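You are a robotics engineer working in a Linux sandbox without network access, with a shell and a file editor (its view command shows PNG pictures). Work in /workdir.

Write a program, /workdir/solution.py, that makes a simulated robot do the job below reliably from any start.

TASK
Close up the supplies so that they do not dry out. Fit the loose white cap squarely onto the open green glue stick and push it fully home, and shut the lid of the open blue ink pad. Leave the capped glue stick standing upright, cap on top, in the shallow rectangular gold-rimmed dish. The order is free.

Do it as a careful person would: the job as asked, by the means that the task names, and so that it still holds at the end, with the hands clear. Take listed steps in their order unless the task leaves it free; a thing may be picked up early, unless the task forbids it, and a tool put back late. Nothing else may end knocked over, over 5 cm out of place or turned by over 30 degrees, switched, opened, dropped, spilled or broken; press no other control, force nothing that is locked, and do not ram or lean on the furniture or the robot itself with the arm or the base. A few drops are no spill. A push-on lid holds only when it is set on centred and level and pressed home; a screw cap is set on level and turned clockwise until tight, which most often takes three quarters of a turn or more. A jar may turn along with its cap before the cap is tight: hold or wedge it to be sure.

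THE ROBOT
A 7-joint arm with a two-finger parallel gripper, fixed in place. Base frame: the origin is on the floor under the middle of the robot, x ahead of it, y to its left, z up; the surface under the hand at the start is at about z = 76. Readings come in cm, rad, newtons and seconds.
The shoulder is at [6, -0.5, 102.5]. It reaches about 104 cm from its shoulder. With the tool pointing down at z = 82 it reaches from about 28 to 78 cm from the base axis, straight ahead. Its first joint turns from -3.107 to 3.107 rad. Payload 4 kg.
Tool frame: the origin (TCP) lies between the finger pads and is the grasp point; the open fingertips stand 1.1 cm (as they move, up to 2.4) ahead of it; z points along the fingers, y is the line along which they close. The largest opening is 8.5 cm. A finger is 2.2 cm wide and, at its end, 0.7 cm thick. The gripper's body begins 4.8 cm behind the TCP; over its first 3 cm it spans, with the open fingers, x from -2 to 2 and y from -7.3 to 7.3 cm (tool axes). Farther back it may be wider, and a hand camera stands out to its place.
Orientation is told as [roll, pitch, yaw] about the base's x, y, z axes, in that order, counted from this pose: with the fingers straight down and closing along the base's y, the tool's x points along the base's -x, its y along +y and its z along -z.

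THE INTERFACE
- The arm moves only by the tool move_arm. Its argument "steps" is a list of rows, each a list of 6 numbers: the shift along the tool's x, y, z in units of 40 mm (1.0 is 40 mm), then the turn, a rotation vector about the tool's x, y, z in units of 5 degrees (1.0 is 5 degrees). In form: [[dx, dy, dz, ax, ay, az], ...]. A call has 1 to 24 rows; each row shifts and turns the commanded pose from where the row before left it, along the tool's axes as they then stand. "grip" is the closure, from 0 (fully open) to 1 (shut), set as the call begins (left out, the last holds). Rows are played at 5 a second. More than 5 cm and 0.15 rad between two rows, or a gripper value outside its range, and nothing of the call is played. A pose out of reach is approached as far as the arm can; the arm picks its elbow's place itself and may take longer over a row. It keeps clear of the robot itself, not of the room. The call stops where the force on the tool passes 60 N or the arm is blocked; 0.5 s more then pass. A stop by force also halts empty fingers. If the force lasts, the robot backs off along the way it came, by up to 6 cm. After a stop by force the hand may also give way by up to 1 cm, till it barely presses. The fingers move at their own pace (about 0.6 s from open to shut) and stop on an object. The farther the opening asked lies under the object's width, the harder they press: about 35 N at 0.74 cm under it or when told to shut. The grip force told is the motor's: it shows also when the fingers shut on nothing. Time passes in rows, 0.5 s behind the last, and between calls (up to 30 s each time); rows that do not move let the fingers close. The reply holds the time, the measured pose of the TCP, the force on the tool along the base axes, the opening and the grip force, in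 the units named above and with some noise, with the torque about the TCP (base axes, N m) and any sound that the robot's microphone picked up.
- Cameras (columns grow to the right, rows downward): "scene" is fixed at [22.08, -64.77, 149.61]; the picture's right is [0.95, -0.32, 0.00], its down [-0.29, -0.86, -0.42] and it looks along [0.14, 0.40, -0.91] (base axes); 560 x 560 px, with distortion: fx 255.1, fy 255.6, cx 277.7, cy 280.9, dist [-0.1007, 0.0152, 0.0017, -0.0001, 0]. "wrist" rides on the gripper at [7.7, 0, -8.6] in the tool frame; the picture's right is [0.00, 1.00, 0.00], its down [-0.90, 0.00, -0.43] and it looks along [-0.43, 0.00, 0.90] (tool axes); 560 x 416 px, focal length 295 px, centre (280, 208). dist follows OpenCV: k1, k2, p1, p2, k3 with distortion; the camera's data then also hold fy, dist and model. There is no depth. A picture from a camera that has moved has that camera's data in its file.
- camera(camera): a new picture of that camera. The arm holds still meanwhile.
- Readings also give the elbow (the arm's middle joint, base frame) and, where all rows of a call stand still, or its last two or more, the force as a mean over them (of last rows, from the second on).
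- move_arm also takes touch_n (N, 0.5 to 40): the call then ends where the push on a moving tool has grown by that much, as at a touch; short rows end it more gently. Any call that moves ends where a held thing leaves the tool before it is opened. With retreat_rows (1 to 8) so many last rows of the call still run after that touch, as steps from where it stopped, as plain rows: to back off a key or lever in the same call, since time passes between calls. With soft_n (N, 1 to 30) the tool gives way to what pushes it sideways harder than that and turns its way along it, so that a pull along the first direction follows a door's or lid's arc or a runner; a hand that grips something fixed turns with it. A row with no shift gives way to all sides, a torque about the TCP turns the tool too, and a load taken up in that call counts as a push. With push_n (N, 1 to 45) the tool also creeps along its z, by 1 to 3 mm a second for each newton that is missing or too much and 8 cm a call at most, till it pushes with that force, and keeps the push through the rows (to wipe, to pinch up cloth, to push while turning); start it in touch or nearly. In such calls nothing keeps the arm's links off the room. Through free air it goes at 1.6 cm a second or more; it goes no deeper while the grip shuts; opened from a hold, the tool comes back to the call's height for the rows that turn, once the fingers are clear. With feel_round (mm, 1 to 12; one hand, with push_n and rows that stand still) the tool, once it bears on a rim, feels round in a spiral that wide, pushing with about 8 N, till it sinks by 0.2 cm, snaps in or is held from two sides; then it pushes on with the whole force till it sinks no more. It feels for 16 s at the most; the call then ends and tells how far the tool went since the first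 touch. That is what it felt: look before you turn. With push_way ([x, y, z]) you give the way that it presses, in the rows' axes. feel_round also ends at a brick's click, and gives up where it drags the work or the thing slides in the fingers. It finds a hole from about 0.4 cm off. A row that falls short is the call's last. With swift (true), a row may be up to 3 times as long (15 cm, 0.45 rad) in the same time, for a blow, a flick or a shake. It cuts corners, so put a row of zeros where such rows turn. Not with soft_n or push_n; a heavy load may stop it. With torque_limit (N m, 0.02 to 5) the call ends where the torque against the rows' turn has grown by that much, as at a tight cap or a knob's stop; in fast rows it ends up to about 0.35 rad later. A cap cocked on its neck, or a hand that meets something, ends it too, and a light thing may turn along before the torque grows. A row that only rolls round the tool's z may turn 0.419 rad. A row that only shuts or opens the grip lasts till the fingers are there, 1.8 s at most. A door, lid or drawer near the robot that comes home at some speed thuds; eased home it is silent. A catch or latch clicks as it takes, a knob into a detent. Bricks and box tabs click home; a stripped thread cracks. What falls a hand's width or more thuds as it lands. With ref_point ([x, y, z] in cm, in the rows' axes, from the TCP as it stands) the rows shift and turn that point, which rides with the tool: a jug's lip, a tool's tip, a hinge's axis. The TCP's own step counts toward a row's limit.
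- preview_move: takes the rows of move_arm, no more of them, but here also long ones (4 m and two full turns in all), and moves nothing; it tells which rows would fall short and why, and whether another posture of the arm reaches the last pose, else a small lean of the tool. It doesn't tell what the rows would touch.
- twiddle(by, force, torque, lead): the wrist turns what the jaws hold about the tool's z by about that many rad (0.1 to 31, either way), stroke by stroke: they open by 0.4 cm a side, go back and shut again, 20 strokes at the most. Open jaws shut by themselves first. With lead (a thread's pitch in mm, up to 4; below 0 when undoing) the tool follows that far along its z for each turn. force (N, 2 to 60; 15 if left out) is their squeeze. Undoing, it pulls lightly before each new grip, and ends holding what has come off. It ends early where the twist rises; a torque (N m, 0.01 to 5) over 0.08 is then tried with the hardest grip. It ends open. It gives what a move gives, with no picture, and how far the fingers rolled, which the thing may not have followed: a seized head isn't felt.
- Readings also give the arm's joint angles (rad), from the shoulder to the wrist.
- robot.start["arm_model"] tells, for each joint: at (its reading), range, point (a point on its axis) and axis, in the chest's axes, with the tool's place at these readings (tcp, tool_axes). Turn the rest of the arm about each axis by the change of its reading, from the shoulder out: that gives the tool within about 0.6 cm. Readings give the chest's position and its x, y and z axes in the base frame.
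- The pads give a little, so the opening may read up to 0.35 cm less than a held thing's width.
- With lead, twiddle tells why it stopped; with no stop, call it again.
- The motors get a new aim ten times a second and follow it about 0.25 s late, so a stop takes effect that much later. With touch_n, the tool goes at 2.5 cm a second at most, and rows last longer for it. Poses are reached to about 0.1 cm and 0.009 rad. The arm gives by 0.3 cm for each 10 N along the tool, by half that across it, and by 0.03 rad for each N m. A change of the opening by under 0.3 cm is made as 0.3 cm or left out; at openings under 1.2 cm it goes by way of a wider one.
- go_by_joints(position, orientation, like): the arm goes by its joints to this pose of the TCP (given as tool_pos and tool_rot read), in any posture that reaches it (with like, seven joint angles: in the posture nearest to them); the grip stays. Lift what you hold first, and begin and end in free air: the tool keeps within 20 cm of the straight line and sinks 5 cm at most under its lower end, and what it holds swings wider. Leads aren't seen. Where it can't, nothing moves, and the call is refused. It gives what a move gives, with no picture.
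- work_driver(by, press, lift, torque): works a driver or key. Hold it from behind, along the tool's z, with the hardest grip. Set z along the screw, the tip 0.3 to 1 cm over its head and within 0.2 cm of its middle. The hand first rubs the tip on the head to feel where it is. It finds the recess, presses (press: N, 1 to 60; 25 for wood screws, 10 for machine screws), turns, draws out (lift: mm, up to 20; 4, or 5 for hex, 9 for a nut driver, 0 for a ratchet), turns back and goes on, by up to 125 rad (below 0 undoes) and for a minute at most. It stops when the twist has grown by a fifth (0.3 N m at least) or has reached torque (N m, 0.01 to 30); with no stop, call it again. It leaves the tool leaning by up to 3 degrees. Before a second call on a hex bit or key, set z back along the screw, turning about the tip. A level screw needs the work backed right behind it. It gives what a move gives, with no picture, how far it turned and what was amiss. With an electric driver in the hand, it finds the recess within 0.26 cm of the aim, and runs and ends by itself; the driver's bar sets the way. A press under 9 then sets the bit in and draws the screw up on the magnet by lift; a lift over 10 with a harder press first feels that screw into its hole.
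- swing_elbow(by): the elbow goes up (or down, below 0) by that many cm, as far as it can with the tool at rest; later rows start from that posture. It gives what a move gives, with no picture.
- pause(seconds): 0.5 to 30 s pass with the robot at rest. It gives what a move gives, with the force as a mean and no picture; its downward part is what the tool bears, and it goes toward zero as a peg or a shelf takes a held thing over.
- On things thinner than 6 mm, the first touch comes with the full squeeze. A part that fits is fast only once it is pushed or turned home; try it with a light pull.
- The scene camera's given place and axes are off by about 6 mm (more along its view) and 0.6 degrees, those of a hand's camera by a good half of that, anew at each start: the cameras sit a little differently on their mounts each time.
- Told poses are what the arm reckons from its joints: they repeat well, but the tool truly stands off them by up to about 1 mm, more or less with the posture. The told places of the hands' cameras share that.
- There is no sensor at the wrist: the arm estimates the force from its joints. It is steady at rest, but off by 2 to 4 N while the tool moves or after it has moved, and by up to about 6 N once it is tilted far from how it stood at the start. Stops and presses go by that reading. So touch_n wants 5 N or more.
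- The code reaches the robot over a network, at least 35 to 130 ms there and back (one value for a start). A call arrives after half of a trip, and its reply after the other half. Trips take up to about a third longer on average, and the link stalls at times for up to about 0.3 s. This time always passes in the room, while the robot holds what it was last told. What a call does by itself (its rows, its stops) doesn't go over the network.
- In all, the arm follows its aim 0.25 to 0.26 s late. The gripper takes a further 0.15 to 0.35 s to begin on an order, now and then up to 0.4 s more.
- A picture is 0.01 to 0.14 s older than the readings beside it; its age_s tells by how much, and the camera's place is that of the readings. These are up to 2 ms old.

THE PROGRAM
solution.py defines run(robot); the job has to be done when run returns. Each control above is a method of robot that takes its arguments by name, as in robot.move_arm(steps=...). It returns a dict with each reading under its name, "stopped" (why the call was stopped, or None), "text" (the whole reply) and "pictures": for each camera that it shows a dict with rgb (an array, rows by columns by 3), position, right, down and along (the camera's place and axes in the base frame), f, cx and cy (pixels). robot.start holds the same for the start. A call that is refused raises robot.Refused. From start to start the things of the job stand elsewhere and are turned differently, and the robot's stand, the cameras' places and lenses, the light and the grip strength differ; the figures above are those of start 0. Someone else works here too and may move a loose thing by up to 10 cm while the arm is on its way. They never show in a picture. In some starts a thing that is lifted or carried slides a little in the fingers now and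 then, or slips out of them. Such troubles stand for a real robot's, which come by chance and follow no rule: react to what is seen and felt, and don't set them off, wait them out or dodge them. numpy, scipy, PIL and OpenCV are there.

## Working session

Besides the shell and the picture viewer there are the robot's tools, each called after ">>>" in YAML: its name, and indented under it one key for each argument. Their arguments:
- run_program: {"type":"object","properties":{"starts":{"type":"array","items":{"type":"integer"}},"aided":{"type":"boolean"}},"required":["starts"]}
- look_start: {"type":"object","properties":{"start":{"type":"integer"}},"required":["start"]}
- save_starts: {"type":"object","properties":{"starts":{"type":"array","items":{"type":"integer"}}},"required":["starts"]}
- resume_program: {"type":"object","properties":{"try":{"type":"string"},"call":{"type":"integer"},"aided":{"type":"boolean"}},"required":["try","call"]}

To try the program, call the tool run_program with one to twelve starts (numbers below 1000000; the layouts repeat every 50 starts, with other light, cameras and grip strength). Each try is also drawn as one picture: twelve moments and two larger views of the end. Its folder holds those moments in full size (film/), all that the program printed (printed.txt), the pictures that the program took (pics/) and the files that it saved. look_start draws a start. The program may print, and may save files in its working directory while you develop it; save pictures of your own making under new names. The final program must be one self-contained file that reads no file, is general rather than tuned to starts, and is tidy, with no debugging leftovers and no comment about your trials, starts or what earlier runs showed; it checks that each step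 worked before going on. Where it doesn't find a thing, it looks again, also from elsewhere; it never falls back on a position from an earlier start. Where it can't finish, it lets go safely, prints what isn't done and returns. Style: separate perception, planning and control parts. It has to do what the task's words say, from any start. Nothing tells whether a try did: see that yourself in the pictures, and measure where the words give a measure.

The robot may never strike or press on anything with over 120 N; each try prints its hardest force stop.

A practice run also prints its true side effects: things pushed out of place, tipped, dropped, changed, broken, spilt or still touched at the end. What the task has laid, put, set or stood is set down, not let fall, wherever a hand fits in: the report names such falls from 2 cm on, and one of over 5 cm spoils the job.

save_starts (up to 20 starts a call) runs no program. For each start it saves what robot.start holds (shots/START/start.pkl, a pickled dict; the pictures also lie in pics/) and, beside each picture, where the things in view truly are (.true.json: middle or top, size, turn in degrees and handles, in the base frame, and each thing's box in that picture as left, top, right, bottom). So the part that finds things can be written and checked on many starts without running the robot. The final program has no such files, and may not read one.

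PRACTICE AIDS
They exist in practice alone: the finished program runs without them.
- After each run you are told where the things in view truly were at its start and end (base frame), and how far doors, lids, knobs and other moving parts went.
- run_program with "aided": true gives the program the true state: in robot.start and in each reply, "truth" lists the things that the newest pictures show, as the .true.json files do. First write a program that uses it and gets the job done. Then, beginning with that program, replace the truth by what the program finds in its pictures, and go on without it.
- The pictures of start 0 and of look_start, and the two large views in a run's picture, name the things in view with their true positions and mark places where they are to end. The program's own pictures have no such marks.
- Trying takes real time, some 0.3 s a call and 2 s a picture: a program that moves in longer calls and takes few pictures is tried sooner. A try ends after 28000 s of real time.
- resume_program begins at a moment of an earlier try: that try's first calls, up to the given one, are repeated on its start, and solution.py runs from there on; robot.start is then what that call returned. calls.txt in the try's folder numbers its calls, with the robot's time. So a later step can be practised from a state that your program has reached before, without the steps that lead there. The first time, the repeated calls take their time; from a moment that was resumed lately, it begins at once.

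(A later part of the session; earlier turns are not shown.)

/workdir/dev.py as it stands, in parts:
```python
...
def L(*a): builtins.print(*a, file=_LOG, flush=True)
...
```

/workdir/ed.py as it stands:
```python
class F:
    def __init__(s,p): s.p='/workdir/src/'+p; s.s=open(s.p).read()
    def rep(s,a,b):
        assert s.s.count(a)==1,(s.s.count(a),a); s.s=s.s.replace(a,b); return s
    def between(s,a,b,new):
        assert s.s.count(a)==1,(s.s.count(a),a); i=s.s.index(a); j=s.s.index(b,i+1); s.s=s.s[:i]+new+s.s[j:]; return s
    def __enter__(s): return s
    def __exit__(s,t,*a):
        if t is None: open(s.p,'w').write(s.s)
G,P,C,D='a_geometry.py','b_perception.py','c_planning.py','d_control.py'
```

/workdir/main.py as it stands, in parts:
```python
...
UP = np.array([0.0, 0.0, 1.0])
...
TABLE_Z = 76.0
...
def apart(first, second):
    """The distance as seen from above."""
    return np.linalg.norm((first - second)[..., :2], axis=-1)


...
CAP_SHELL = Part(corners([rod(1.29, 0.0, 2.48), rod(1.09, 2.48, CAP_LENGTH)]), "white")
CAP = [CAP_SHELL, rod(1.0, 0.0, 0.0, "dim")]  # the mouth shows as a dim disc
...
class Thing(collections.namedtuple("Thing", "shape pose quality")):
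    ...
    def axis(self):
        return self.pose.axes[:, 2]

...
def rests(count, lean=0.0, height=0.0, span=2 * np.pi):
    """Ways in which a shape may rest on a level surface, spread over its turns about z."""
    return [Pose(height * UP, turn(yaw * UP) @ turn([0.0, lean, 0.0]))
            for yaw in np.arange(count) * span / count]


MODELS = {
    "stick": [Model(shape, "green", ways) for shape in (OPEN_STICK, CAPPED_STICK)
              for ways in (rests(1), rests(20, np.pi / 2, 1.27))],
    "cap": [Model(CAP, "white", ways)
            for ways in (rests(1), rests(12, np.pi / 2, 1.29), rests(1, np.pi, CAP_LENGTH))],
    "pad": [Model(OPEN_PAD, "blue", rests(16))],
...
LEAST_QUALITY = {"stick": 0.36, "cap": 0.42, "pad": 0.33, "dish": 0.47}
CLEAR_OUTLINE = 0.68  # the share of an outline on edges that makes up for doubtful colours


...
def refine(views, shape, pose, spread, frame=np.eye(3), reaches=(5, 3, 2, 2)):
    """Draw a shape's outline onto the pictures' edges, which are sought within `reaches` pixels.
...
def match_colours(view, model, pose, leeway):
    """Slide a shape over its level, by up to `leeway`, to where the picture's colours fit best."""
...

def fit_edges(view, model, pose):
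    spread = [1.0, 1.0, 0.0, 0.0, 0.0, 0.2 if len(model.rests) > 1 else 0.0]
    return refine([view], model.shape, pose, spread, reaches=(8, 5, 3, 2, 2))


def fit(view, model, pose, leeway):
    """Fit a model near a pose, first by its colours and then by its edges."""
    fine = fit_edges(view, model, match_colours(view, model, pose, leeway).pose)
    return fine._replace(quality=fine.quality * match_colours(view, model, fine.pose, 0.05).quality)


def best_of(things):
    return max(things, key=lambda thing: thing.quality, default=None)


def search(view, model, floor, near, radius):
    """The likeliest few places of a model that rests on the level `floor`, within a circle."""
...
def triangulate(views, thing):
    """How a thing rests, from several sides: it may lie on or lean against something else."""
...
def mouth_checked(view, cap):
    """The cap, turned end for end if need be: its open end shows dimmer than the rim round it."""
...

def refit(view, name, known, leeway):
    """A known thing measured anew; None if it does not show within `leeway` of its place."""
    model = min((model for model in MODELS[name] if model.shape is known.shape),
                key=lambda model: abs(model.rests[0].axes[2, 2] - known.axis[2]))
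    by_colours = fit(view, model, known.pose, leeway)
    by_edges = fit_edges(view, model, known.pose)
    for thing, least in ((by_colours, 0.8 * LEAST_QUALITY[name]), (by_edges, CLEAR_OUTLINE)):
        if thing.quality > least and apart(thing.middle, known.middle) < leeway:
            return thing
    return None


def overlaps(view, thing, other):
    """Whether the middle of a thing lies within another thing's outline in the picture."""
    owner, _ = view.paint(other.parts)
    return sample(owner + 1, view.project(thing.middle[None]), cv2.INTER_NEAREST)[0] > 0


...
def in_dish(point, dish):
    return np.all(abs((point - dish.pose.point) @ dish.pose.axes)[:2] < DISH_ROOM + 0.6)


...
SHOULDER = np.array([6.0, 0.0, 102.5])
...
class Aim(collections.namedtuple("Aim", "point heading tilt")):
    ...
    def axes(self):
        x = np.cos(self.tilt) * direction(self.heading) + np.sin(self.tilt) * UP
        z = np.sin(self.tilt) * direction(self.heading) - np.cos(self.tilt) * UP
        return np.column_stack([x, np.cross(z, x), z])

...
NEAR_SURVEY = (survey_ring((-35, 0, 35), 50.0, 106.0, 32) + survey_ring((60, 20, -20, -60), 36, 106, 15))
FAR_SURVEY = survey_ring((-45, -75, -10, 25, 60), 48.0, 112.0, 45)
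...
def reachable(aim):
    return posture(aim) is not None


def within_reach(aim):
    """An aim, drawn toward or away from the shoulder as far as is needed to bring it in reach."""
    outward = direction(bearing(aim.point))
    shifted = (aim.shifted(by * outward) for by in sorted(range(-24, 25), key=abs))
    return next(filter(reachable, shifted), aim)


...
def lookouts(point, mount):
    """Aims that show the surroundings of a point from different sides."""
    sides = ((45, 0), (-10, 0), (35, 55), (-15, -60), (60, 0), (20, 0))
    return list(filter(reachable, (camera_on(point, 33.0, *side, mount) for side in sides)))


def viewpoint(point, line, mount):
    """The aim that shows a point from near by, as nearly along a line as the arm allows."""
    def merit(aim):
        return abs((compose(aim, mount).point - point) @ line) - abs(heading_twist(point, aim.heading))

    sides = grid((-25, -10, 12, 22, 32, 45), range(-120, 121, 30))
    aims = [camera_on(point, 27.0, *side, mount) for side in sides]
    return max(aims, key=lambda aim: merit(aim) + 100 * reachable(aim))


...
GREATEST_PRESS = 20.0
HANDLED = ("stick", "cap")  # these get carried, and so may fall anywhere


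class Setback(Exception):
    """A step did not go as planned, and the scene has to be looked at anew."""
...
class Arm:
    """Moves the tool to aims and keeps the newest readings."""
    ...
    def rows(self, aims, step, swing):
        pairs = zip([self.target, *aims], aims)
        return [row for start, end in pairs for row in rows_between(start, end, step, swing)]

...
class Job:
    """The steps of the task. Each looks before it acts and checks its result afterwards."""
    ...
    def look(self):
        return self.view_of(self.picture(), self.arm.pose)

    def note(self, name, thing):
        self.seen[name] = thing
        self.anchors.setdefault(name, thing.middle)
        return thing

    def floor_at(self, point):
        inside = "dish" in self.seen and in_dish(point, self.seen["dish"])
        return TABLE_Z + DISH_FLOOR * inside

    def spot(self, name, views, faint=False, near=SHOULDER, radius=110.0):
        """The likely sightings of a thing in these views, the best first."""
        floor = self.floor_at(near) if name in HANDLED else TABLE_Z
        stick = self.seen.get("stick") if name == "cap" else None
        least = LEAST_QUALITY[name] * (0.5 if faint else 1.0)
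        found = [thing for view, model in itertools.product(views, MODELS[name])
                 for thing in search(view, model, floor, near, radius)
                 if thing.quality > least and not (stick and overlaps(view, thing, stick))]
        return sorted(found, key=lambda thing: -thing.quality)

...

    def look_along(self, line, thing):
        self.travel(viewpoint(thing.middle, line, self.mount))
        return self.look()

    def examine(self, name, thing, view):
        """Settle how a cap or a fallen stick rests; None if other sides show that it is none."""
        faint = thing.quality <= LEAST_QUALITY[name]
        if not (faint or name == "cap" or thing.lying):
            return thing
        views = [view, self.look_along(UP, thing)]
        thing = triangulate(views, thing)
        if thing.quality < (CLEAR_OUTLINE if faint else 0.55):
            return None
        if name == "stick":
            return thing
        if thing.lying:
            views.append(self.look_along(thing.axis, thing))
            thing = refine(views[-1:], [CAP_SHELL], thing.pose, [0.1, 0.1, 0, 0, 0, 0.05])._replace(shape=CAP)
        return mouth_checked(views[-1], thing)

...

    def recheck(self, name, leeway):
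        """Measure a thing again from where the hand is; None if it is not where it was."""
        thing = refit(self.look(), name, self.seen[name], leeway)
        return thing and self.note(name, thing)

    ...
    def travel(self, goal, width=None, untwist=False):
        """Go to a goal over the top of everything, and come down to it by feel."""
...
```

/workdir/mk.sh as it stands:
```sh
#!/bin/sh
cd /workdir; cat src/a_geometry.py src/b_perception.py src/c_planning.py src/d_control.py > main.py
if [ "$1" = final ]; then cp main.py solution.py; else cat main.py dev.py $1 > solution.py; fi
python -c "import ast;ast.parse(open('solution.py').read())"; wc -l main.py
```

View /workdir/runs/024_start16/film.png

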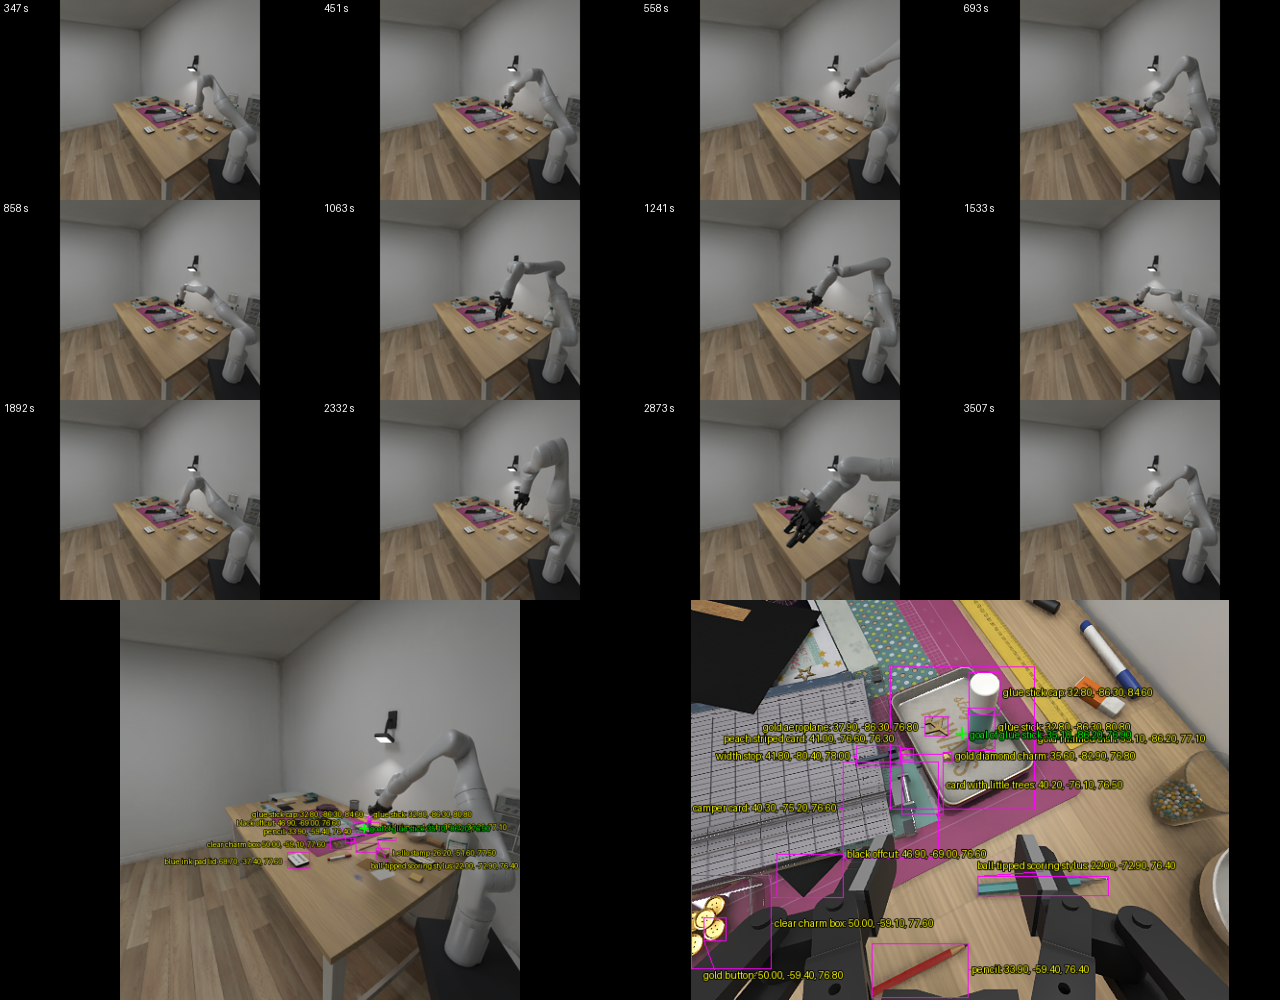

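```bash
cd /workdir; cat > e.py <<'E'
from ed import *
with F(P) as f:
    f.between("def refit(view", "def overlaps(", '''def refit(view, name, known, leeway):
    """A known thing measured anew; None if it does not show within `leeway` of its place."""
    model = min((model for model in MODELS[name] if model.shape is known.shape),
                key=lambda model: abs(model.rests[0].axes[2, 2] - known.axis[2]))
    thing = fit(view, model, known.pose, leeway)
    there = thing.quality > FAINT * LEAST_QUALITY[name] and apart(thing.middle, known.middle) < leeway
    return thing if there else None


''')
    f.between("def fit_edges(view, model, pose):", "def best_of", '''def fit(view, model, pose, leeway):
    """Fit a model near a pose, first by its colours and then by its edges."""
    spread = [1.0, 1.0, 0.0, 0.0, 0.0, 0.2 if len(model.rests) > 1 else 0.0]
    rough = match_colours(view, model, pose, leeway)
    fine = refine([view], model.shape, rough.pose, spread, reaches=(8, 5, 3, 2, 2))
    return fine._replace(quality=fine.quality * match_colours(view, model, fine.pose, 0.05).quality)


''')
    f.rep('''CLEAR_OUTLINE = 0.68  # the share of an outline on edges that makes up for doubtful colours
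''','''FAINT = 0.6  # this share of it is worth a closer look, and enough for a thing at its known place
''')
with F(C) as f:
    f.rep("return max(aims, key=lambda aim: merit(aim) + 100 * reachable(aim))","return within_reach(max(aims, key=lambda aim: merit(aim) + 100 * reachable(aim)))")
with F(D) as f:
    f.between("    def spot(self, name", "    def look_along", '''    def spot(self, name, views, near=SHOULDER, radius=110.0, strictness=1.0):
        """The likely sightings of a thing in these views, the best first."""
        floor = self.floor_at(near) if name in ("stick", "cap") else TABLE_Z
        stick = self.seen.get("stick") if name == "cap" else None
        found = [thing for view, model in itertools.product(views, MODELS[name])
                 for thing in search(view, model, floor, near, radius)
                 if thing.quality > strictness * LEAST_QUALITY[name]
                 and not (stick and overlaps(view, thing, stick))]
        return sorted(found, key=lambda thing: -thing.quality)

    def sweep(self, name, strictness=1.0):
        """Yield each likely sighting of a thing while the camera passes over the whole table."""
        for aim in FAR_SURVEY + NEAR_SURVEY if name == "dish" else NEAR_SURVEY + FAR_SURVEY:
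            self.travel(aim)
            yield from self.spot(name, [self.look()], strictness=strictness)

''')
    f.between("    def examine(self", "    def recheck(self", '''    def examine(self, thing, view):
        """Settle how a cap or a fallen stick rests; None if other sides show that it is none."""
        if thing.shape is not CAP and not thing.lying:
            return thing
        views = [view, self.look_along(UP, thing)]
        thing = triangulate(views, thing)
        if thing.quality < 0.55:
            return None
        if thing.shape is not CAP:
            return thing
        if thing.lying:
            views.append(self.look_along(thing.axis, thing))
            thing = refine(views[-1:], [CAP_SHELL], thing.pose, [0.1, 0.1, 0, 0, 0, 0.05])
        return mouth_checked(views[-1], thing._replace(shape=CAP))

    def inspect(self, name, near, sides, decoys):
        """Look round a point from so many sides; the thing if it is there, and a view of it."""
        aims = lookouts(near, self.mount)
        if self.held:
            aims.sort(key=lambda aim: abs(aim.tilt - self.arm.aim.tilt))
        for aim in aims[:sides]:
            self.travel(aim)
            view = self.look()
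            for guess in self.spot(name, [view], near, 17.0):
                if all(apart(guess.middle, decoy) > 2.0 for decoy in decoys):
                    thing = self.examine(guess, view)
                    if thing:
                        return self.note(name, thing), view
                    decoys.append(guess.middle)
        return None, None

    def locate(self, name):
        """Get a close look at a thing: first where it was last seen, then wherever it shows.
        If that fails, faint sightings are followed up too, and from more sides."""
        last = [self.seen.pop(name)] if name in self.seen else []
        for strictness, sides in ((1.0, 2), (FAINT, 5)):
            visited, decoys = [], []
            for guess in itertools.chain(last, self.sweep(name, strictness)):
                if all(apart(guess.middle, place) > 2.0 for place in visited + decoys):
                    thing, view = self.inspect(name, guess.middle, sides, decoys)
                    if thing:
                        return thing, view
                    visited.append(guess.middle)
        raise Setback(f"the {name} is nowhere to be seen")

''')
    f.rep('''HANDLED = ("stick", "cap")  # these get carried, and so may fall anywhere
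''','')
E
python e.py; cat > sc_late.py <<'E'

# ---- practice scenario: let the stick fall late on its way to the dish ----
def scenario(spy):
    rng = np.random.default_rng(int(spy.start['pictures']['wrist']['rgb'].sum()))
    state = dict(armed=False, done=False, share=rng.uniform(.2, 1.0))
    L('PLAN', state)
    f = Job.lower_onto
    def g(self, place):
        state['armed'] = self.held_name == 'stick' and in_dish(place.point, self.seen['dish'])
        try: return f(self, place)
        finally: state['armed'] = False
    Job.lower_onto = g
    play = Arm.play
    def play2(self, rows, **o):
        if state['armed'] and not state['done'] and self.loaded and len(rows) >= 7 and 'touch_n' not in o:
            state['done'] = True; k = min(max(2, int(state['share'] * (len(rows) - 2))), 23); L('DROP')
            play(self, rows[:k]); play(self, rows[k:k + 2], grip=0.6); play(self, [self.REST] * 3, grip=0.8)
            self.target = self.pose; return False
        return play(self, rows, **o)
    Arm.play = play2
E
./mk.sh sc_late.py
```

```text
1534 main.py
```

>>> run_program:
  starts: [27,28,31,32,33,34]
  aided: true

```text
start 27: the program ran to its end; ended at 227 s after 110 calls; force stops 0; side effects: glue stick tipped; glue stick is still touched; picture: runs/025_start27/film.png
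truly, at the start (base frame, cm): glue stick middle [53.4, 25.9, 80.1], turned 35.0 degrees; blue ink pad lid middle [75.0, 16.3, 80.5], turned to 110.1 degrees (shut 0.0, open 150.0); gold-rimmed dish middle [85.7, -35.9, 77.1], turned 180.0 degrees; memories stamp middle [45.0, -18.0, 77.5], turned 175.0 degrees; white chipboard tag middle [44.0, -6.0, 76.1], turned 171.0 degrees; brown chipboard tag middle [54.0, -6.0, 76.1], turned -173.0 degrees; hello stamp middle [55.0, -18.0, 77.5], turned -176.0 degrees; crepe glue eraser middle [33.0, -15.0, 76.5], turned -168.0 degrees; red marker cap middle [64.5, -2.0, 76.8], turned 166.0 degrees; red ink pad lid middle [39.0, -29.9, 77.6], turned to -0.0 degrees (shut 0.0, open 150.0); red ink pad middle [39.0, -30.0, 76.7], turned 180.0 degrees; pencil middle [66.0, -18.0, 76.4], turned -92.0 degrees; red marker middle [65.9, 3.1, 76.8], turned 166.0 degrees
truly, at the end (base frame, cm): glue stick middle [66.3, 21.3, 78.2], turned 81.0 degrees; blue ink pad lid middle [75.2, 22.2, 77.6], turned to -0.0 degrees (shut 0.0, open 150.0); gold-rimmed dish middle [85.7, -35.9, 77.1], turned 180.0 degrees; glue stick cap middle [70.0, 21.2, 79.2], turned -102.0 degrees; blue ink pad middle [75.2, 22.0, 76.7], turned 180.0 degrees; red marker middle [65.9, 3.1, 76.8], turned 166.0 degrees; red marker cap middle [64.5, -2.0, 76.8], turned 166.0 degrees; clear charm box middle [77.2, -6.5, 77.6], turned 168.0 degrees; brown chipboard tag middle [54.0, -6.0, 76.1], turned -173.0 degrees; white chipboard tag middle [44.0, -6.0, 76.1], turned 171.0 degrees; trimmer rail middle [85.8, -9.3, 77.8], turned to -0.0 degrees (shut 0.0, open 100.0); pencil middle [66.0, -18.0, 76.4], turned -92.0 degrees; black offcut middle [81.9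, -15.6, 76.6], its own corners [[84.7, -10.7, 76.4], [76.4, -14.5, 76.3], [79.1, -20.5, 76.5], [87.4, -16.8, 76.5]], 100% lying open; paper trimmer middle [91.4, -11.9, 77.4], turned 168.0 degrees; hello stamp middle [55.0, -18.0, 77.5], turned -176.0 degrees; memories stamp middle [45.0, -18.0, 77.5], turned 175.0 degrees
truly, parts that move: blue ink pad lid turns from 0 (shut) to 150 (open) degrees: 110.1 at the start, -0 to 110.1 on the way, -0 at the end; red ink pad lid turns from 0 (shut) to 150 (open) degrees: -0 at the start, -0 to -0 on the way, -0 at the end; spray cleaner trigger turns from 0 (shut) to 20 (open) degrees: -0 at the start, -0 to -0 on the way, -0 at the end; daylight lamp switch rocker turns from -7 (shut) to 7 (open) degrees: 7 at the start, 7 to 7 on the way, 7 at the end; bottom left embellishment cabinet drawer slides from 0 (shut) to 125 (open) mm: 0 at the start, 0 to 0 on the way, 0 at the end; trimmer rail turns from 0 (shut) to 100 (open) degrees: -0 at the start, -0 to -0 on the way, -0 at the end
Setback: what was held has slipped out.
g
    state['armed'] = self.held_name == 'stick' and in_dish(place.point, self.seen['dish'])
                                                                        ~~~~~~~~~^^^^^^^^
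KeyError: 'dish'

t=226 calls=110 pics=24 cpu=67

start 28: the program ran to its end; ended at 372 s after 188 calls; force stops 0; side effects: none; picture: runs/025_start28/film.png
truly, at the start (base frame, cm): glue stick middle [50.1, 24.0, 80.1], turned 82.0 degrees; blue ink pad lid middle [75.0, 16.3, 80.5], turned to 110.1 degrees (shut 0.0, open 150.0); gold-rimmed dish middle [85.7, -35.9, 77.1], turned 180.0 degrees; white chipboard tag middle [44.0, -6.0, 76.1], turned 171.0 degrees; brown chipboard tag middle [54.0, -6.0, 76.1], turned -173.0 degrees; glue stick cap middle [61.0, 18.0, 77.3], turned 180.0 degrees; red marker middle [65.9, 3.1, 76.8], turned 166.0 degrees; red marker cap middle [64.5, -2.0, 76.8], turned 166.0 degrees; memories stamp middle [45.0, -18.0, 77.5], turned 175.0 degrees; crepe glue eraser middle [33.0, -15.0, 76.5], turned -168.0 degrees; hello stamp middle [55.0, -18.0, 77.5], turned -176.0 degrees
truly, at the end (base frame, cm): glue stick middle [85.3, -37.6, 80.8], turned 66.0 degrees; blue ink pad lid middle [75.1, 22.1, 77.6], turned to -0.0 degrees (shut 0.0, open 150.0); gold-rimmed dish middle [85.7, -35.9, 77.1], turned 180.0 degrees; ball-tipped scoring stylus middle [67.1, -36.0, 76.4], turned 68.0 degrees; glue stick cap middle [85.3, -37.6, 84.6], turned 175.0 degrees; pencil middle [66.0, -18.0, 76.4], turned -92.0 degrees; camper card middle [81.7, -24.7, 76.6], its own corners [[85.8, -19.8, 76.5], [78.2, -19.3, 76.7], [77.6, -29.5, 76.5], [85.1, -30.0, 76.4]], 100% lying open; card with little trees middle [82.2, -25.4, 76.5], its own corners [[86.1, -20.3, 76.4], [78.5, -20.3, 76.6], [78.4, -30.4, 76.3], [86.0, -30.5, 76.3]], 100% lying open; peach striped card middle [83.1, -25.2, 76.3], its own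 corners [[86.8, -20.0, 76.3], [79.3, -20.1, 76.6], [79.4, -30.3, 76.3], [86.9, -30.2, 76.3]], 100% lying open; gold diamond charm middle [83.8, -33.2, 76.8], turned -155.0 degrees; width stop middle [86.4, -27.3, 78.0], slid to 0.0 (shut 0.0, open 9.0); hello stamp middle [55.0, -18.0, 77.5], turned -176.0 degrees; black offcut middle [81.9, -15.6, 76.6], its own corners [[84.7, -10.7, 76.4], [76.4, -14.5, 76.3], [79.1, -20.5, 76.5], [87.4, -16.8, 76.5]], 100% lying open; gold aeroplane middle [87.8, -34.1, 76.8], turned -158.0 degrees; gold button middle [74.8, -8.7, 76.8], turned -61.0 degrees; bead cup middle [68.0, -53.0, 79.3], turned 180.0 degrees
truly, parts that move: blue ink pad lid turns from 0 (shut) to 150 (open) degrees: 110.1 at the start, -0 to 110.1 on the way, -0 at the end; red ink pad lid turns from 0 (shut) to 150 (open) degrees: -0 at the start, -0 to -0 on the way, -0 at the end; spray cleaner trigger turns from 0 (shut) to 20 (open) degrees: -0 at the start, -0 to -0 on the way, -0 at the end; daylight lamp switch rocker turns from -7 (shut) to 7 (open) degrees: 7 at the start, 7 to 7 on the way, 7 at the end; top left embellishment cabinet drawer slides from 0 (shut) to 125 (open) mm: 0 at the start, 0 to 0 on the way, 0 at the end; middle left embellishment cabinet drawer slides from 0 (shut) to 125 (open) mm: 0 at the start, 0 to 0 on the way, 0 at the end; bottom left embellishment cabinet drawer slides from 0 (shut) to 125 (open) mm: 0 at the start, 0 to 0 on the way, 0 at the end; middle middle embellishment cabinet drawer slides from 0 (shut) to 125 (open) mm: 0 at the start, 0 to 0 on the way, 0 at the end
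Setback: what was held has slipped out.
Done.
t=372 calls=188 pics=41 cpu=96

start 31: the program ran to its end; ended at 384 s after 188 calls; force stops 0; side effects: none; picture: runs/025_start31/film.png
truly, at the start (base frame, cm): glue stick middle [40.5, 13.6, 80.1], turned 111.0 degrees; blue ink pad lid middle [75.0, 16.3, 80.5], turned to 110.1 degrees (shut 0.0, open 150.0); gold-rimmed dish middle [85.7, -35.9, 77.1], turned 180.0 degrees; glue stick cap middle [61.0, 18.0, 77.3], turned 180.0 degrees
truly, at the end (base frame, cm): glue stick middle [85.6, -37.5, 80.8], turned 62.0 degrees; blue ink pad lid middle [75.1, 22.1, 77.6], turned to -0.0 degrees (shut 0.0, open 150.0); gold-rimmed dish middle [85.7, -35.9, 77.1], turned 180.0 degrees; ball-tipped scoring stylus middle [67.1, -36.0, 76.4], turned 68.0 degrees; glue stick cap middle [85.6, -37.5, 84.6], turned 143.0 degrees; pencil middle [66.1, -18.1, 76.4], turned -97.0 degrees; camper card middle [81.7, -24.7, 76.6], its own corners [[85.8, -19.8, 76.5], [78.2, -19.3, 76.7], [77.6, -29.5, 76.5], [85.1, -30.0, 76.4]], 100% lying open; card with little trees middle [82.2, -25.4, 76.5], its own corners [[86.1, -20.3, 76.4], [78.5, -20.3, 76.6], [78.4, -30.4, 76.3], [86.0, -30.5, 76.3]], 100% lying open; peach striped card middle [83.1, -25.2, 76.3], its own corners [[86.8, -20.0, 76.3], [79.3, -20.1, 76.6], [79.4, -30.3, 76.3], [86.9, -30.2, 76.3]], 100% lying open; gold diamond charm middle [83.8, -33.2, 76.8], turned -155.0 degrees; width stop middle [86.4, -27.3, 78.0], slid to 0.0 (shut 0.0, open 9.0); hello stamp middle [55.0, -18.0, 77.5], turned -176.0 degrees; black offcut middle [81.9, -15.6, 76.6], its own corners [[84.7, -10.7, 76.4], [76.4, -14.5, 76.3], [79.1, -20.5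, 76.5], [87.4, -16.8, 76.5]], 100% lying open; gold aeroplane middle [87.8, -34.1, 76.8], turned -158.0 degrees; clear charm box middle [77.2, -6.5, 77.6], turned 168.0 degrees; gold button middle [77.3, -6.7, 76.8], turned -78.0 degrees
truly, parts that move: blue ink pad lid turns from 0 (shut) to 150 (open) degrees: 110.1 at the start, -0 to 110.1 on the way, -0 at the end; red ink pad lid turns from 0 (shut) to 150 (open) degrees: -0 at the start, -0 to -0 on the way, -0 at the end; top middle embellishment cabinet drawer slides from 0 (shut) to 125 (open) mm: 0 at the start, 0 to 0 on the way, 0 at the end; middle middle embellishment cabinet drawer slides from 0 (shut) to 125 (open) mm: 0 at the start, 0 to 0 on the way, 0 at the end; bottom middle embellishment cabinet drawer slides from 0 (shut) to 125 (open) mm: 0 at the start, 0 to 0 on the way, 0 at the end; spray cleaner trigger turns from 0 (shut) to 20 (open) degrees: -0 at the start, -0 to -0 on the way, -0 at the end; bottom left embellishment cabinet drawer slides from 0 (shut) to 125 (open) mm: 0 at the start, 0 to 0 on the way, 0 at the end; daylight lamp switch rocker turns from -7 (shut) to 7 (open) degrees: 7 at the start, 7 to 7 on the way, 7 at the end
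Setback: what was held has slipped out.
Done.
t=384 calls=188 pics=41 cpu=94

start 32: the program ran to its end; ended at 394 s after 192 calls; force stops 0; side effects: none; picture: runs/025_start32/film.png
truly, at the start (base frame, cm): glue stick middle [58.9, 4.3, 80.1], turned -11.0 degrees; blue ink pad lid middle [75.0, 16.3, 80.5], turned to 110.1 degrees (shut 0.0, open 150.0); gold-rimmed dish middle [85.7, -35.9, 77.1], turned 180.0 degrees; red ink pad lid middle [39.0, -29.9, 77.6], turned to -0.0 degrees (shut 0.0, open 150.0); red ink pad middle [39.0, -30.0, 76.7], turned 180.0 degrees; memories stamp middle [45.0, -18.0, 77.5], turned 175.0 degrees; daylight lamp switch rocker middle [36.0, -61.0, 106.3], turned to 7.0 degrees (shut -7.0, open 7.0); hello stamp middle [55.0, -18.0, 77.5], turned -176.0 degrees; spray cleaner middle [32.0, -53.0, 89.5], turned 20.0 degrees; crepe glue eraser middle [33.0, -15.0, 76.5], turned -168.0 degrees; felt wiping block middle [45.0, -54.0, 77.4], turned -172.0 degrees; ball-tipped scoring stylus middle [67.1, -36.0, 76.4], turned 68.0 degrees; small white bowl middle [57.0, -52.0, 78.1], turned 180.0 degrees; pencil middle [66.0, -18.0, 76.4], turned -92.0 degrees; white chipboard tag middle [44.0, -6.0, 76.1], turned 171.0 degrees; brown chipboard tag middle [54.0, -6.0, 76.1], turned -173.0 degrees
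truly, at the end (base frame, cm): glue stick middle [85.5, -37.5, 80.8], turned -1.0 degrees; blue ink pad lid middle [75.0, 22.0, 77.6], turned to -0.0 degrees (shut 0.0, open 150.0); gold-rimmed dish middle [85.7, -35.9, 77.1], turned 180.0 degrees; ball-tipped scoring stylus middle [67.1, -36.0, 76.4], turned 68.0 degrees; glue stick cap middle [85.5, -37.5, 84.6], turned -167.0 degrees; pencil middle [65.9, -18.0, 76.4], turned -91.0 degrees; camper card middle [81.7, -24.7, 76.6], its own corners [[85.8, -19.8, 76.5], [78.2, -19.3, 76.7], [77.6, -29.5, 76.5], [85.1, -30.0, 76.4]], 100% lying open; card with little trees middle [82.2, -25.4, 76.5], its own corners [[86.1, -20.3, 76.4], [78.5, -20.3, 76.6], [78.4, -30.4, 76.3], [86.0, -30.5, 76.3]], 100% lying open; peach striped card middle [83.1, -25.2, 76.3], its own corners [[86.8, -20.0, 76.3], [79.3, -20.1, 76.6], [79.4, -30.3, 76.3], [86.9, -30.2, 76.3]], 100% lying open; gold diamond charm middle [83.8, -33.2, 76.8], turned -155.0 degrees; width stop middle [86.4, -27.3, 78.0], slid to 0.0 (shut 0.0, open 9.0); hello stamp middle [55.0, -18.0, 77.5], turned -176.0 degrees; black offcut middle [81.9, -15.6, 76.6], its own corners [[84.7, -10.7, 76.4], [76.4, -14.5, 76.3], [79.1, -20.5, 76.5], [87.4, -16.8, 76.5]], 100% lying open; gold aeroplane middle [87.8, -34.1, 76.8], turned -158.0 degrees; clear charm box middle [77.2, -6.5, 77.6], turned 168.0 degrees; gold button middle [77.3, -6.7, 76.8], turned -78.0 degrees
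truly, parts that move: blue ink pad lid turns from 0 (shut) to 150 (open) degrees: 110.1 at the start, -0 to 110.1 on the way, -0 at the end; red ink pad lid turns from 0 (shut) to 150 (open) degrees: -0 at the start, -0 to -0 on the way, -0 at the end; daylight lamp switch rocker turns from -7 (shut) to 7 (open) degrees: 7 at the start, 7 to 7 on the way, 7 at the end; top left embellishment cabinet drawer slides from 0 (shut) to 125 (open) mm: 0 at the start, 0 to 0 on the way, 0 at the end; middle left embellishment cabinet drawer slides from 0 (shut) to 125 (open) mm: 0 at the start, 0 to 0 on the way, 0 at the end; bottom left embellishment cabinet drawer slides from 0 (shut) to 125 (open) mm: 0 at the start, 0 to 0 on the way, 0 at the end; spray cleaner trigger turns from 0 (shut) to 20 (open) degrees: -0 at the start, -0 to -0 on the way, -0 at the end; trimmer rail turns from 0 (shut) to 100 (open) degrees: -0 at the start, -0 to -0 on the way, -0 at the end
Setback: what was held has slipped out.
Done.
t=393 calls=192 pics=41 cpu=94

start 33: the program ran to its end; ended at 482 s after 243 calls; force stops 0; side effects: none; picture: runs/025_start33/film.png
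truly, at the start (base frame, cm): glue stick middle [42.7, 8.7, 80.1], turned 15.0 degrees; blue ink pad lid middle [75.0, 16.3, 80.5], turned to 110.1 degrees (shut 0.0, open 150.0); gold-rimmed dish middle [85.7, -35.9, 77.1], turned 180.0 degrees; memories stamp middle [45.0, -18.0, 77.5], turned 175.0 degrees; hello stamp middle [55.0, -18.0, 77.5], turned -176.0 degrees; crepe glue eraser middle [33.0, -15.0, 76.5], turned -168.0 degrees; white chipboard tag middle [44.0, -6.0, 76.1], turned 171.0 degrees; red ink pad lid middle [39.0, -29.9, 77.6], turned to -0.0 degrees (shut 0.0, open 150.0); red ink pad middle [39.0, -30.0, 76.7], turned 180.0 degrees; brown chipboard tag middle [54.0, -6.0, 76.1], turned -173.0 degrees; pencil middle [66.0, -18.0, 76.4], turned -92.0 degrees; red marker cap middle [64.5, -2.0, 76.8], turned 166.0 degrees; spray cleaner trigger middle [28.5, -54.3, 98.5], turned to -0.0 degrees (shut 0.0, open 20.0)
truly, at the end (base frame, cm): glue stick middle [85.4, -37.2, 80.8], turned -128.0 degrees; blue ink pad lid middle [75.0, 22.1, 77.6], turned to -0.0 degrees (shut 0.0, open 150.0); gold-rimmed dish middle [85.7, -35.9, 77.1], turned 180.0 degrees; ball-tipped scoring stylus middle [67.0, -36.0, 76.4], turned -112.0 degrees; glue stick cap middle [85.4, -37.2, 84.6], turned 21.0 degrees; pencil middle [66.0, -18.0, 76.4], turned -92.0 degrees; camper card middle [81.7, -24.7, 76.6], its own corners [[85.8, -19.8, 76.5], [78.2, -19.3, 76.7], [77.6, -29.5, 76.5], [85.1, -30.0, 76.4]], 100% lying open; card with little trees middle [82.2, -25.4, 76.5], its own corners [[86.1, -20.3, 76.4], [78.5, -20.3, 76.6], [78.4, -30.4, 76.3], [86.0, -30.5, 76.3]], 100% lying open; peach striped card middle [83.1, -25.2, 76.3], its own corners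 [[86.8, -20.0, 76.3], [79.3, -20.1, 76.6], [79.4, -30.3, 76.3], [86.9, -30.2, 76.3]], 100% lying open; gold diamond charm middle [83.8, -33.2, 76.8], turned -155.0 degrees; width stop middle [86.4, -27.3, 78.0], slid to 0.0 (shut 0.0, open 9.0); hello stamp middle [55.0, -18.0, 77.5], turned -176.0 degrees; black offcut middle [81.9, -15.6, 76.6], its own corners [[84.7, -10.7, 76.4], [76.4, -14.5, 76.3], [79.1, -20.5, 76.5], [87.4, -16.8, 76.5]], 100% lying open; gold aeroplane middle [87.8, -34.1, 76.8], turned -158.0 degrees; gold button middle [74.8, -8.7, 76.8], turned -61.0 degrees; bead cup middle [68.3, -53.3, 79.3], turned 178.0 degrees
truly, parts that move: blue ink pad lid turns from 0 (shut) to 150 (open) degrees: 110.1 at the start, -0 to 110.1 on the way, -0 at the end; red ink pad lid turns from 0 (shut) to 150 (open) degrees: -0 at the start, -0 to -0 on the way, -0 at the end; spray cleaner trigger turns from 0 (shut) to 20 (open) degrees: -0 at the start, -0 to -0 on the way, -0 at the end; daylight lamp switch rocker turns from -7 (shut) to 7 (open) degrees: 7 at the start, 7 to 7 on the way, 7 at the end; middle middle embellishment cabinet drawer slides from 0 (shut) to 125 (open) mm: 0 at the start, 0 to 0 on the way, 0 at the end; bottom middle embellishment cabinet drawer slides from 0 (shut) to 125 (open) mm: 0 at the start, 0 to 0 on the way, 0 at the end; bottom left embellishment cabinet drawer slides from 0 (shut) to 125 (open) mm: 0 at the start, 0 to 0 on the way, 0 at the end; trimmer rail turns from 0 (shut) to 100 (open) degrees: -0 at the start, -0 to -0 on the way, -0 at the end
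Setback: what was held has slipped out.
Setback: what was held has slipped out.
Setback: what was held has slipped out.
Done.
t=482 calls=243 pics=52 cpu=110

start 34: the program ran to its end; ended at 577 s after 282 calls; force stops 0; side effects: trinket dish was pushed out of place; glue stick is still touched; glue stick/cap is still touched; picture: runs/025_start34/film.png
truly, at the start (base frame, cm): glue stick middle [33.7, 19.3, 80.1], turned 126.0 degrees; blue ink pad lid middle [75.0, 16.3, 80.5], turned to 110.1 degrees (shut 0.0, open 150.0); gold-rimmed dish middle [85.7, -35.9, 77.1], turned 180.0 degrees; memories stamp middle [45.0, -18.0, 77.5], turned 175.0 degrees; white chipboard tag middle [44.0, -6.0, 76.1], turned 171.0 degrees; hello stamp middle [55.0, -18.0, 77.5], turned -176.0 degrees; crepe glue eraser middle [33.0, -15.0, 76.5], turned -168.0 degrees; brown chipboard tag middle [54.0, -6.0, 76.1], turned -173.0 degrees; red ink pad lid middle [39.0, -29.9, 77.6], turned to -0.0 degrees (shut 0.0, open 150.0); red ink pad middle [39.0, -30.0, 76.7], turned 180.0 degrees; red marker cap middle [64.5, -2.0, 76.8], turned 166.0 degrees; pencil middle [66.0, -18.0, 76.4], turned -92.0 degrees; red marker middle [65.9, 3.1, 76.8], turned 166.0 degrees; gold button middle [74.8, -8.7, 76.8], turned -61.0 degrees
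truly, at the end (base frame, cm): glue stick middle [20.8, -45.3, 112.7], turned -102.0 degrees; blue ink pad lid middle [75.1, 22.1, 77.6], turned to -0.0 degrees (shut 0.0, open 150.0); gold-rimmed dish middle [70.7, -8.6, 79.0], turned -101.0 degrees; glue stick cap middle [21.1, -46.2, 116.4], turned -35.0 degrees; top left embellishment cabinet drawer middle [12.6, -53.9, 108.5], slid to 0.0 (shut 0.0, open 12.5); middle left embellishment cabinet drawer middle [12.6, -53.9, 100.8], slid to 0.0 (shut 0.0, open 12.5); spray cleaner trigger middle [28.5, -54.3, 98.5], turned to -0.0 degrees (shut 0.0, open 20.0); top middle embellishment cabinet drawer middle [2.0, -53.9, 108.5], slid to 0.0 (shut 0.0, open 12.5); daylight lamp switch rocker middle [36.0, -61.0, 106.3], turned to 7.0 degrees (shut -7.0, open 7.0); bottom left embellishment cabinet drawer middle [12.6, -53.9, 93.0], slid to 0.0 (shut 0.0, open 12.5); middle middle embellishment cabinet drawer middle [2.0, -53.9, 100.8], slid to 0.0 (shut 0.0, open 12.5); bottom middle embellishment cabinet drawer middle [2.0, -53.9, 93.0], slid to 0.0 (shut 0.0, open 12.5); spray cleaner middle [32.0, -53.0, 89.5], turned 20.0 degrees; middle right embellishment cabinet drawer middle [-8.6, -53.9, 100.8], slid to 0.0 (shut 0.0, open 12.5); bottom right embellishment cabinet drawer middle [-8.6, -53.9, 93.0], slid to 0.0 (shut 0.0, open 12.5); red ink pad lid middle [39.0, -29.9, 77.6], turned to -0.0 degrees (shut 0.0, open 150.0)
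truly, parts that move: blue ink pad lid turns from 0 (shut) to 150 (open) degrees: 110.1 at the start, -0 to 110.1 on the way, -0 at the end; red ink pad lid turns from 0 (shut) to 150 (open) degrees: -0 at the start, -0 to -0 on the way, -0 at the end; spray cleaner trigger turns from 0 (shut) to 20 (open) degrees: -0 at the start, -0 to -0 on the way, -0 at the end; daylight lamp switch rocker turns from -7 (shut) to 7 (open) degrees: 7 at the start, 7 to 7 on the way, 7 at the end; top left embellishment cabinet drawer slides from 0 (shut) to 125 (open) mm: 0 at the start, 0 to 0 on the way, 0 at the end; middle left embellishment cabinet drawer slides from 0 (shut) to 125 (open) mm: 0 at the start, 0 to 0 on the way, 0 at the end; bottom left embellishment cabinet drawer slides from 0 (shut) to 125 (open) mm: 0 at the start, 0 to 0 on the way, 0 at the end; top middle embellishment cabinet drawer slides from 0 (shut) to 125 (open) mm: 0 at the start, 0 to 0 on the way, 0 at the end
Setback: what was held has slipped out.
Setback: the hand met something on its way.
Setback: the hand met something on its way.
Setback: the fingers met something on their way to the stick.
Setback: the fingers met something on their way to the stick.
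Setback: the hand met something on its way.
g
    state['armed'] = self.held_name == 'stick' and in_dish(place.point, self.seen['dish'])
                                                                        ~~~~~~~~~^^^^^^^^
KeyError: 'dish'

t=577 calls=282 pics=58 cpu=123
```

```bash
cd /workdir; grep -n "DROP" -A150 runs/025_start34/log.txt | sed 's/ q \[.*\] t / t /; s/  */ /g' | cut -c1-170 | head -110
```

```text
131:DROP
132- #95 move n=5 [74.76, -31.47, 88.69] F [0.0, 2.0, 0.8] w 2.48 31.9 t 209.8 
133- #96 move n=2 {'grip': 0.6} [78.89, -33.71, 88.33] F [-0.8, 0.1, 0.8] w 3.36 0.0 t 211.3 
134- #97 move n=3 {'grip': 0.8} [78.9, -33.7, 88.33] F [0.4, -0.1, 1.6] w 1.68 0.0 t 212.8 
135-< lower_onto raised Setback('what was held has slipped out')
136-< carry_to_dish raised Setback('what was held has slipped out')
137-> free_hand
138-> locate stick
139- #99 move n=10 [63.23, -26.37, 94.11] F [0.9, 0.3, 1.2] w 1.68 0.1 t 215.4 
140- shot 22 
141-> examine
142- #102 move n=9 [78.67, -29.0, 93.64] F [-0.1, 1.9, -0.1] w 1.68 0.1 t 223.7 
143- shot 23 
144- note stick capped q0.78 mid [ 85.99 -32.36 77.45] ax [ 0.98 -0.04 0.17] TRUE [85.4, -32.4, 77.9] tilt 90
145-> stand_up stick
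146-> pick stick
147- #104 move n=4 [78.68, -28.88, 97.94] F [0.4, 0.2, -1.1] w 1.68 0.1 t 228.8 
148- #105 go_b n=0 [79.83, -32.14, 98.07] F [1.3, 1.1, -0.9] w 1.68 0.1 t 231.8 
149- #106 move n=2 [79.8, -32.14, 98.0] F [1.3, 1.4, -0.8] w 1.68 0.0 t 232.7 
150- #107 move n=2 {'grip': 0.4} [79.8, -32.14, 98.0] F [1.2, 1.4, -0.9] w 5.08 0.0 t 234.1 
151- #108 move n=16 {'touch_n': 12.0} [79.79, -32.08, 84.92] F [1.0, 0.3, -0.1] w 5.08 0.1 t 240.2 
152-> recheck stick
153- shot 24 
154- note stick capped q0.59 mid [ 86.13 -32.34 77.45] ax [ 0.98 -0.07 0.17] TRUE [85.4, -32.4, 77.9] tilt 90
155- #110 move n=7 {'touch_n': 8.0} [82.51, -32.04, 81.81] F [0.1, 0.1, -0.4] w 5.08 0.1 t 243.1 
156-> recheck stick
157- shot 25 
158- note stick capped q0.60 mid [ 85.9 -32.32 77.45] ax [ 0.98 -0.07 0.17] TRUE [85.4, -32.4, 77.9] tilt 90
159- #112 move n=6 {'touch_n': 8.0} [84.72, -32.43, 78.94] F [-2.5, -1.2, 3.8] w 5.04 0.0 t 245.9 
160- #113 move n=1 {'grip': 0.8} [85.05, -31.98, 79.16] F [1.2, 1.0, 4.2] w 3.0 32.4 t 247.2 
161- #114 move n=2 [85.03, -31.99, 79.16] F [1.5, 1.8, 4.1] w 3.0 33.0 t 248.1 
162-> lower_onto
163- #116 move n=24 [84.79, -32.21, 84.2] F [0.8, -0.4, -5.2] w 2.96 32.8 t 249.3 stopped in row 3: the held thing left the tool; the commande {'stopped in row 3': 'the h
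164- #117 move n=3 [84.82, -32.2, 84.13] F [1.8, 0.5, -3.2] w 2.96 32.6 t 250.5 
165-< lower_onto raised Blocked('the hand met something on its way')
166-< stand_up raised Blocked('the hand met something on its way')
167-> free_hand
168- #118 move n=5 [84.77, -32.27, 86.36] F [2.0, -1.7, -4.4] w 2.96 33.3 t 252.0 
169-> lower_onto
170- #120 move n=2 [84.77, -32.27, 86.36] F [2.0, -1.7, -4.5] w 2.96 32.5 t 253.2 
171- #121 move n=7 {'touch_n': 12.0} [84.72, -32.31, 82.32] F [1.4, 0.4, -2.3] w 2.96 33.1 t 255.7 
172- shot 26 held capped q0.50 mid [ 85.9 -32.49 80.97] ax [ 1. -0.07 0.04] SLID TRUE [85.4, -32.6, 81.0] tilt 90
173- #124 move n=4 [84.54, -32.17, 82.03] F [1.8, -0.4, -2.6] w 2.96 32.7 t 258.8 
174- shot 27 held capped q0.48 mid [ 85.89 -32.36 80.85] ax [ 0.98 -0.07 0.17] TRUE [85.4, -32.5, 80.9] tilt 82
175- #126 move n=16 {'touch_n': 6.0} [84.53, -32.24, 79.03] F [3.5, -0.2, 5.0] w 2.96 32.7 t 264.2 
176-< lower_onto True
177-> let_go
178- #127 move n=1 {'grip': 0.61} [84.53, -32.23, 79.02] F [1.8, 0.2, 1.0] w 3.28 0.0 t 266.1 
179- #128 move n=1 {'grip': 0.34} [84.5, -32.37, 79.03] F [1.0, -0.8, 1.8] w 5.56 0.0 t 267.2 
180- #129 move n=6 [80.06, -31.81, 82.75] F [1.0, -0.9, 0.6] w 5.6 0.1 t 269.0 
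181- #130 move n=1 {'grip': 0.34} [80.06, -31.82, 82.75] F [1.1, -0.9, 0.7] w 5.6 0.1 t 269.7 
182- #131 move n=5 [77.08, -31.58, 85.5] F [3.0, 0.1, 0.7] w 5.6 0.0 t 271.2 
183-> locate stick
184- #133 move n=9 [69.51, -25.58, 94.68] F [0.4, 0.9, 2.5] w 5.6 0.0 t 273.6 
185- shot 28 
186-> examine
187- #136 move n=8 [77.93, -29.25, 94.34] F [-0.2, 0.0, 1.1] w 5.6 0.0 t 281.8 
188- shot 29 
189- note stick capped q0.81 mid [ 85.74 -32.58 78.35] ax [ 0.99 -0.09 -0.08] TRUE [85.4, -32.7, 77.9] tilt 90
190-> stand_up stick
191-> pick stick
192- #138 move n=4 [77.93, -29.26, 98.16] F [0.0, 0.8, 0.7] w 5.6 0.1 t 285.4 
193- #139 go_b n=0 [77.45, -31.87, 98.04] F [1.7, -1.3, 0.0] w 5.6 0.1 t 291.3 
194- #140 move n=2 [77.46, -31.86, 98.01] F [1.7, -1.4, -0.1] w 5.6 0.1 t 292.3 
195- #141 move n=2 {'grip': 0.4} [77.46, -31.86, 98.01] F [1.9, -1.4, 0.1] w 5.08 0.1 t 293.4 
196- #142 move n=17 {'touch_n': 12.0} [77.41, -31.81, 83.23] F [1.6, -0.1, 1.1] w 5.08 0.0 t 300.4 
197-> recheck stick
198- shot 30 
199- note stick capped q0.81 mid [ 85.69 -32.57 78.35] ax [ 0.99 -0.07 -0.08] TRUE [85.4, -32.7, 77.9] tilt 90
200- #144 move n=6 {'touch_n': 8.0} [80.84, -32.27, 81.25] F [0.7, -0.6, 0.1] w 5.08 0.0 t 303.1 
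201-> recheck stick
202- shot 31 
203- note stick capped q0.78 mid [ 85.82 -32.59 78.35] ax [ 0.99 -0.06 -0.08] TRUE [85.4, -32.7, 77.9] tilt 90
204- #146 move n=7 {'touch_n': 8.0} [84.38, -32.49, 79.28] F [0.7, -0.4, 0.5] w 5.08 0.0 t 306.0 
205- #147 move n=1 {'grip': 0.8} [84.38, -32.5, 79.25] F [1.2, -0.4, 1.8] w 2.96 32.6 t 311.5 
206- #148 move n=2 [84.38, -32.5, 79.25] F [1.0, -0.1, 1.6] w 2.96 33.1 t 312.4 
207-> lower_onto
208- #150 move n=24 [67.7, -9.5, 84.57] F [-0.8, 0.0, -3.6] w 3.0 32.7 t 317.9 
209- #151 move n=1 [67.7, -9.48, 84.53] F [-0.4, -0.1, -3.9] w 3.0 32.9 t 318.7 
210- #152 move n=7 {'touch_n': 12.0} [67.84, -9.49, 80.92] F [-3.0, -1.5, 7.9] w 3.0 32.7 t 321.4 
211- #153 move n=3 {'touch_n': 12.0} [67.87, -9.49, 80.87] F [-5.0, -0.7, 15.2] w 3.0 33.0 t 322.6 
212-< lower_onto raised Blocked('the hand met something on its way')
213-< stand_up raised Blocked('the hand met something on its way')
214-> free_hand
215- #154 move n=5 [67.76, -9.52, 82.24] F [-0.5, -2.0, -5.9] w 2.96 33.0 t 323.7 stopped in row 4: the held thing left the tool; the commande {'stopped in row 4': 'the h
216- #155 move n=3 [67.73, -9.53, 82.17] F [-1.2, -2.6, -4.5] w 2.96 32.6 t 324.8 
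217- #156 move n=13 {'touch_n': 6.0} [67.76, -9.55, 81.05] F [-1.6, -1.6, -1.7] w 3.0 33.1 t 326.5 stopped in row 5: the force on the tool changed by as much a {'stopped 
218- #157 move n=3 [67.75, -9.55, 81.05] F [-1.3, -1.4, -1.6] w 2.96 32.7 t 327.6 
219- #158 move n=1 {'grip': 0.4} [67.76, -9.57, 81.04] F [-1.2, -0.5, -1.8] w 5.08 0.1 t 328.8 
220- #159 move n=5 [67.28, -13.12, 82.75] F [-1.0, -1.1, -1.5] w 5.08 0.0 t 330.3 
221-> locate stick
222- #161 move n=24 [50.52, -5.48, 94.3] F [2.2, -0.8, -0.4] w 5.08 0.1 t 335.8 
223- shot 32 
224-> examine
225- #164 move n=9 [61.71, -8.16, 94.89] F [-1.5, -1.7, 0.9] w 5.08 0.1 t 340.4 
226- shot 33 
227- note stick capped q0.57 mid [66.86 -9.17 77.78] ax [-0.23 -0.97 -0.08] TRUE [67.0, -8.2, 78.1] tilt 89
228-> stand_up stick
229-> pick stick
230- #166 move n=3 [61.76, -8.09, 97.96] F [-0.2, 0.4, 1.4] w 5.08 0.0 t 344.1 
231- #167 go_b n=0 [65.94, -13.02, 97.94] F [-1.4, 0.4, 0.6] w 5.08 0.0 t 348.4 
232- #168 move n=2 [65.96, -12.99, 97.98] F [-1.4, 0.4, 0.6] w 5.08 0.0 t 349.3 
233- #169 move n=2 {'grip': 0.4} [65.96, -12.99, 97.97] F [-1.5, 0.4, 0.5] w 5.08 0.0 t 350.2 
234- #170 move n=14 {'touch_n': 12.0} [65.99, -12.92, 86.68] F [-1.1, -2.4, 0.1] w 5.08 0.2 t 355.8 
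235-> recheck stick
236- shot 34 
237- note stick capped q0.51 mid [67. -8.69 77.78] ax [-0.22 -0.97 -0.08] TRUE [67.0, -8.2, 78.1] tilt 89
238- #172 move n=7 {'touch_n': 8.0} [66.5, -10.87, 83.02] F [-0.3, -0.5, 1.1] w 5.08 0.1 t 358.6 
239-> recheck stick
240- shot 35 
```

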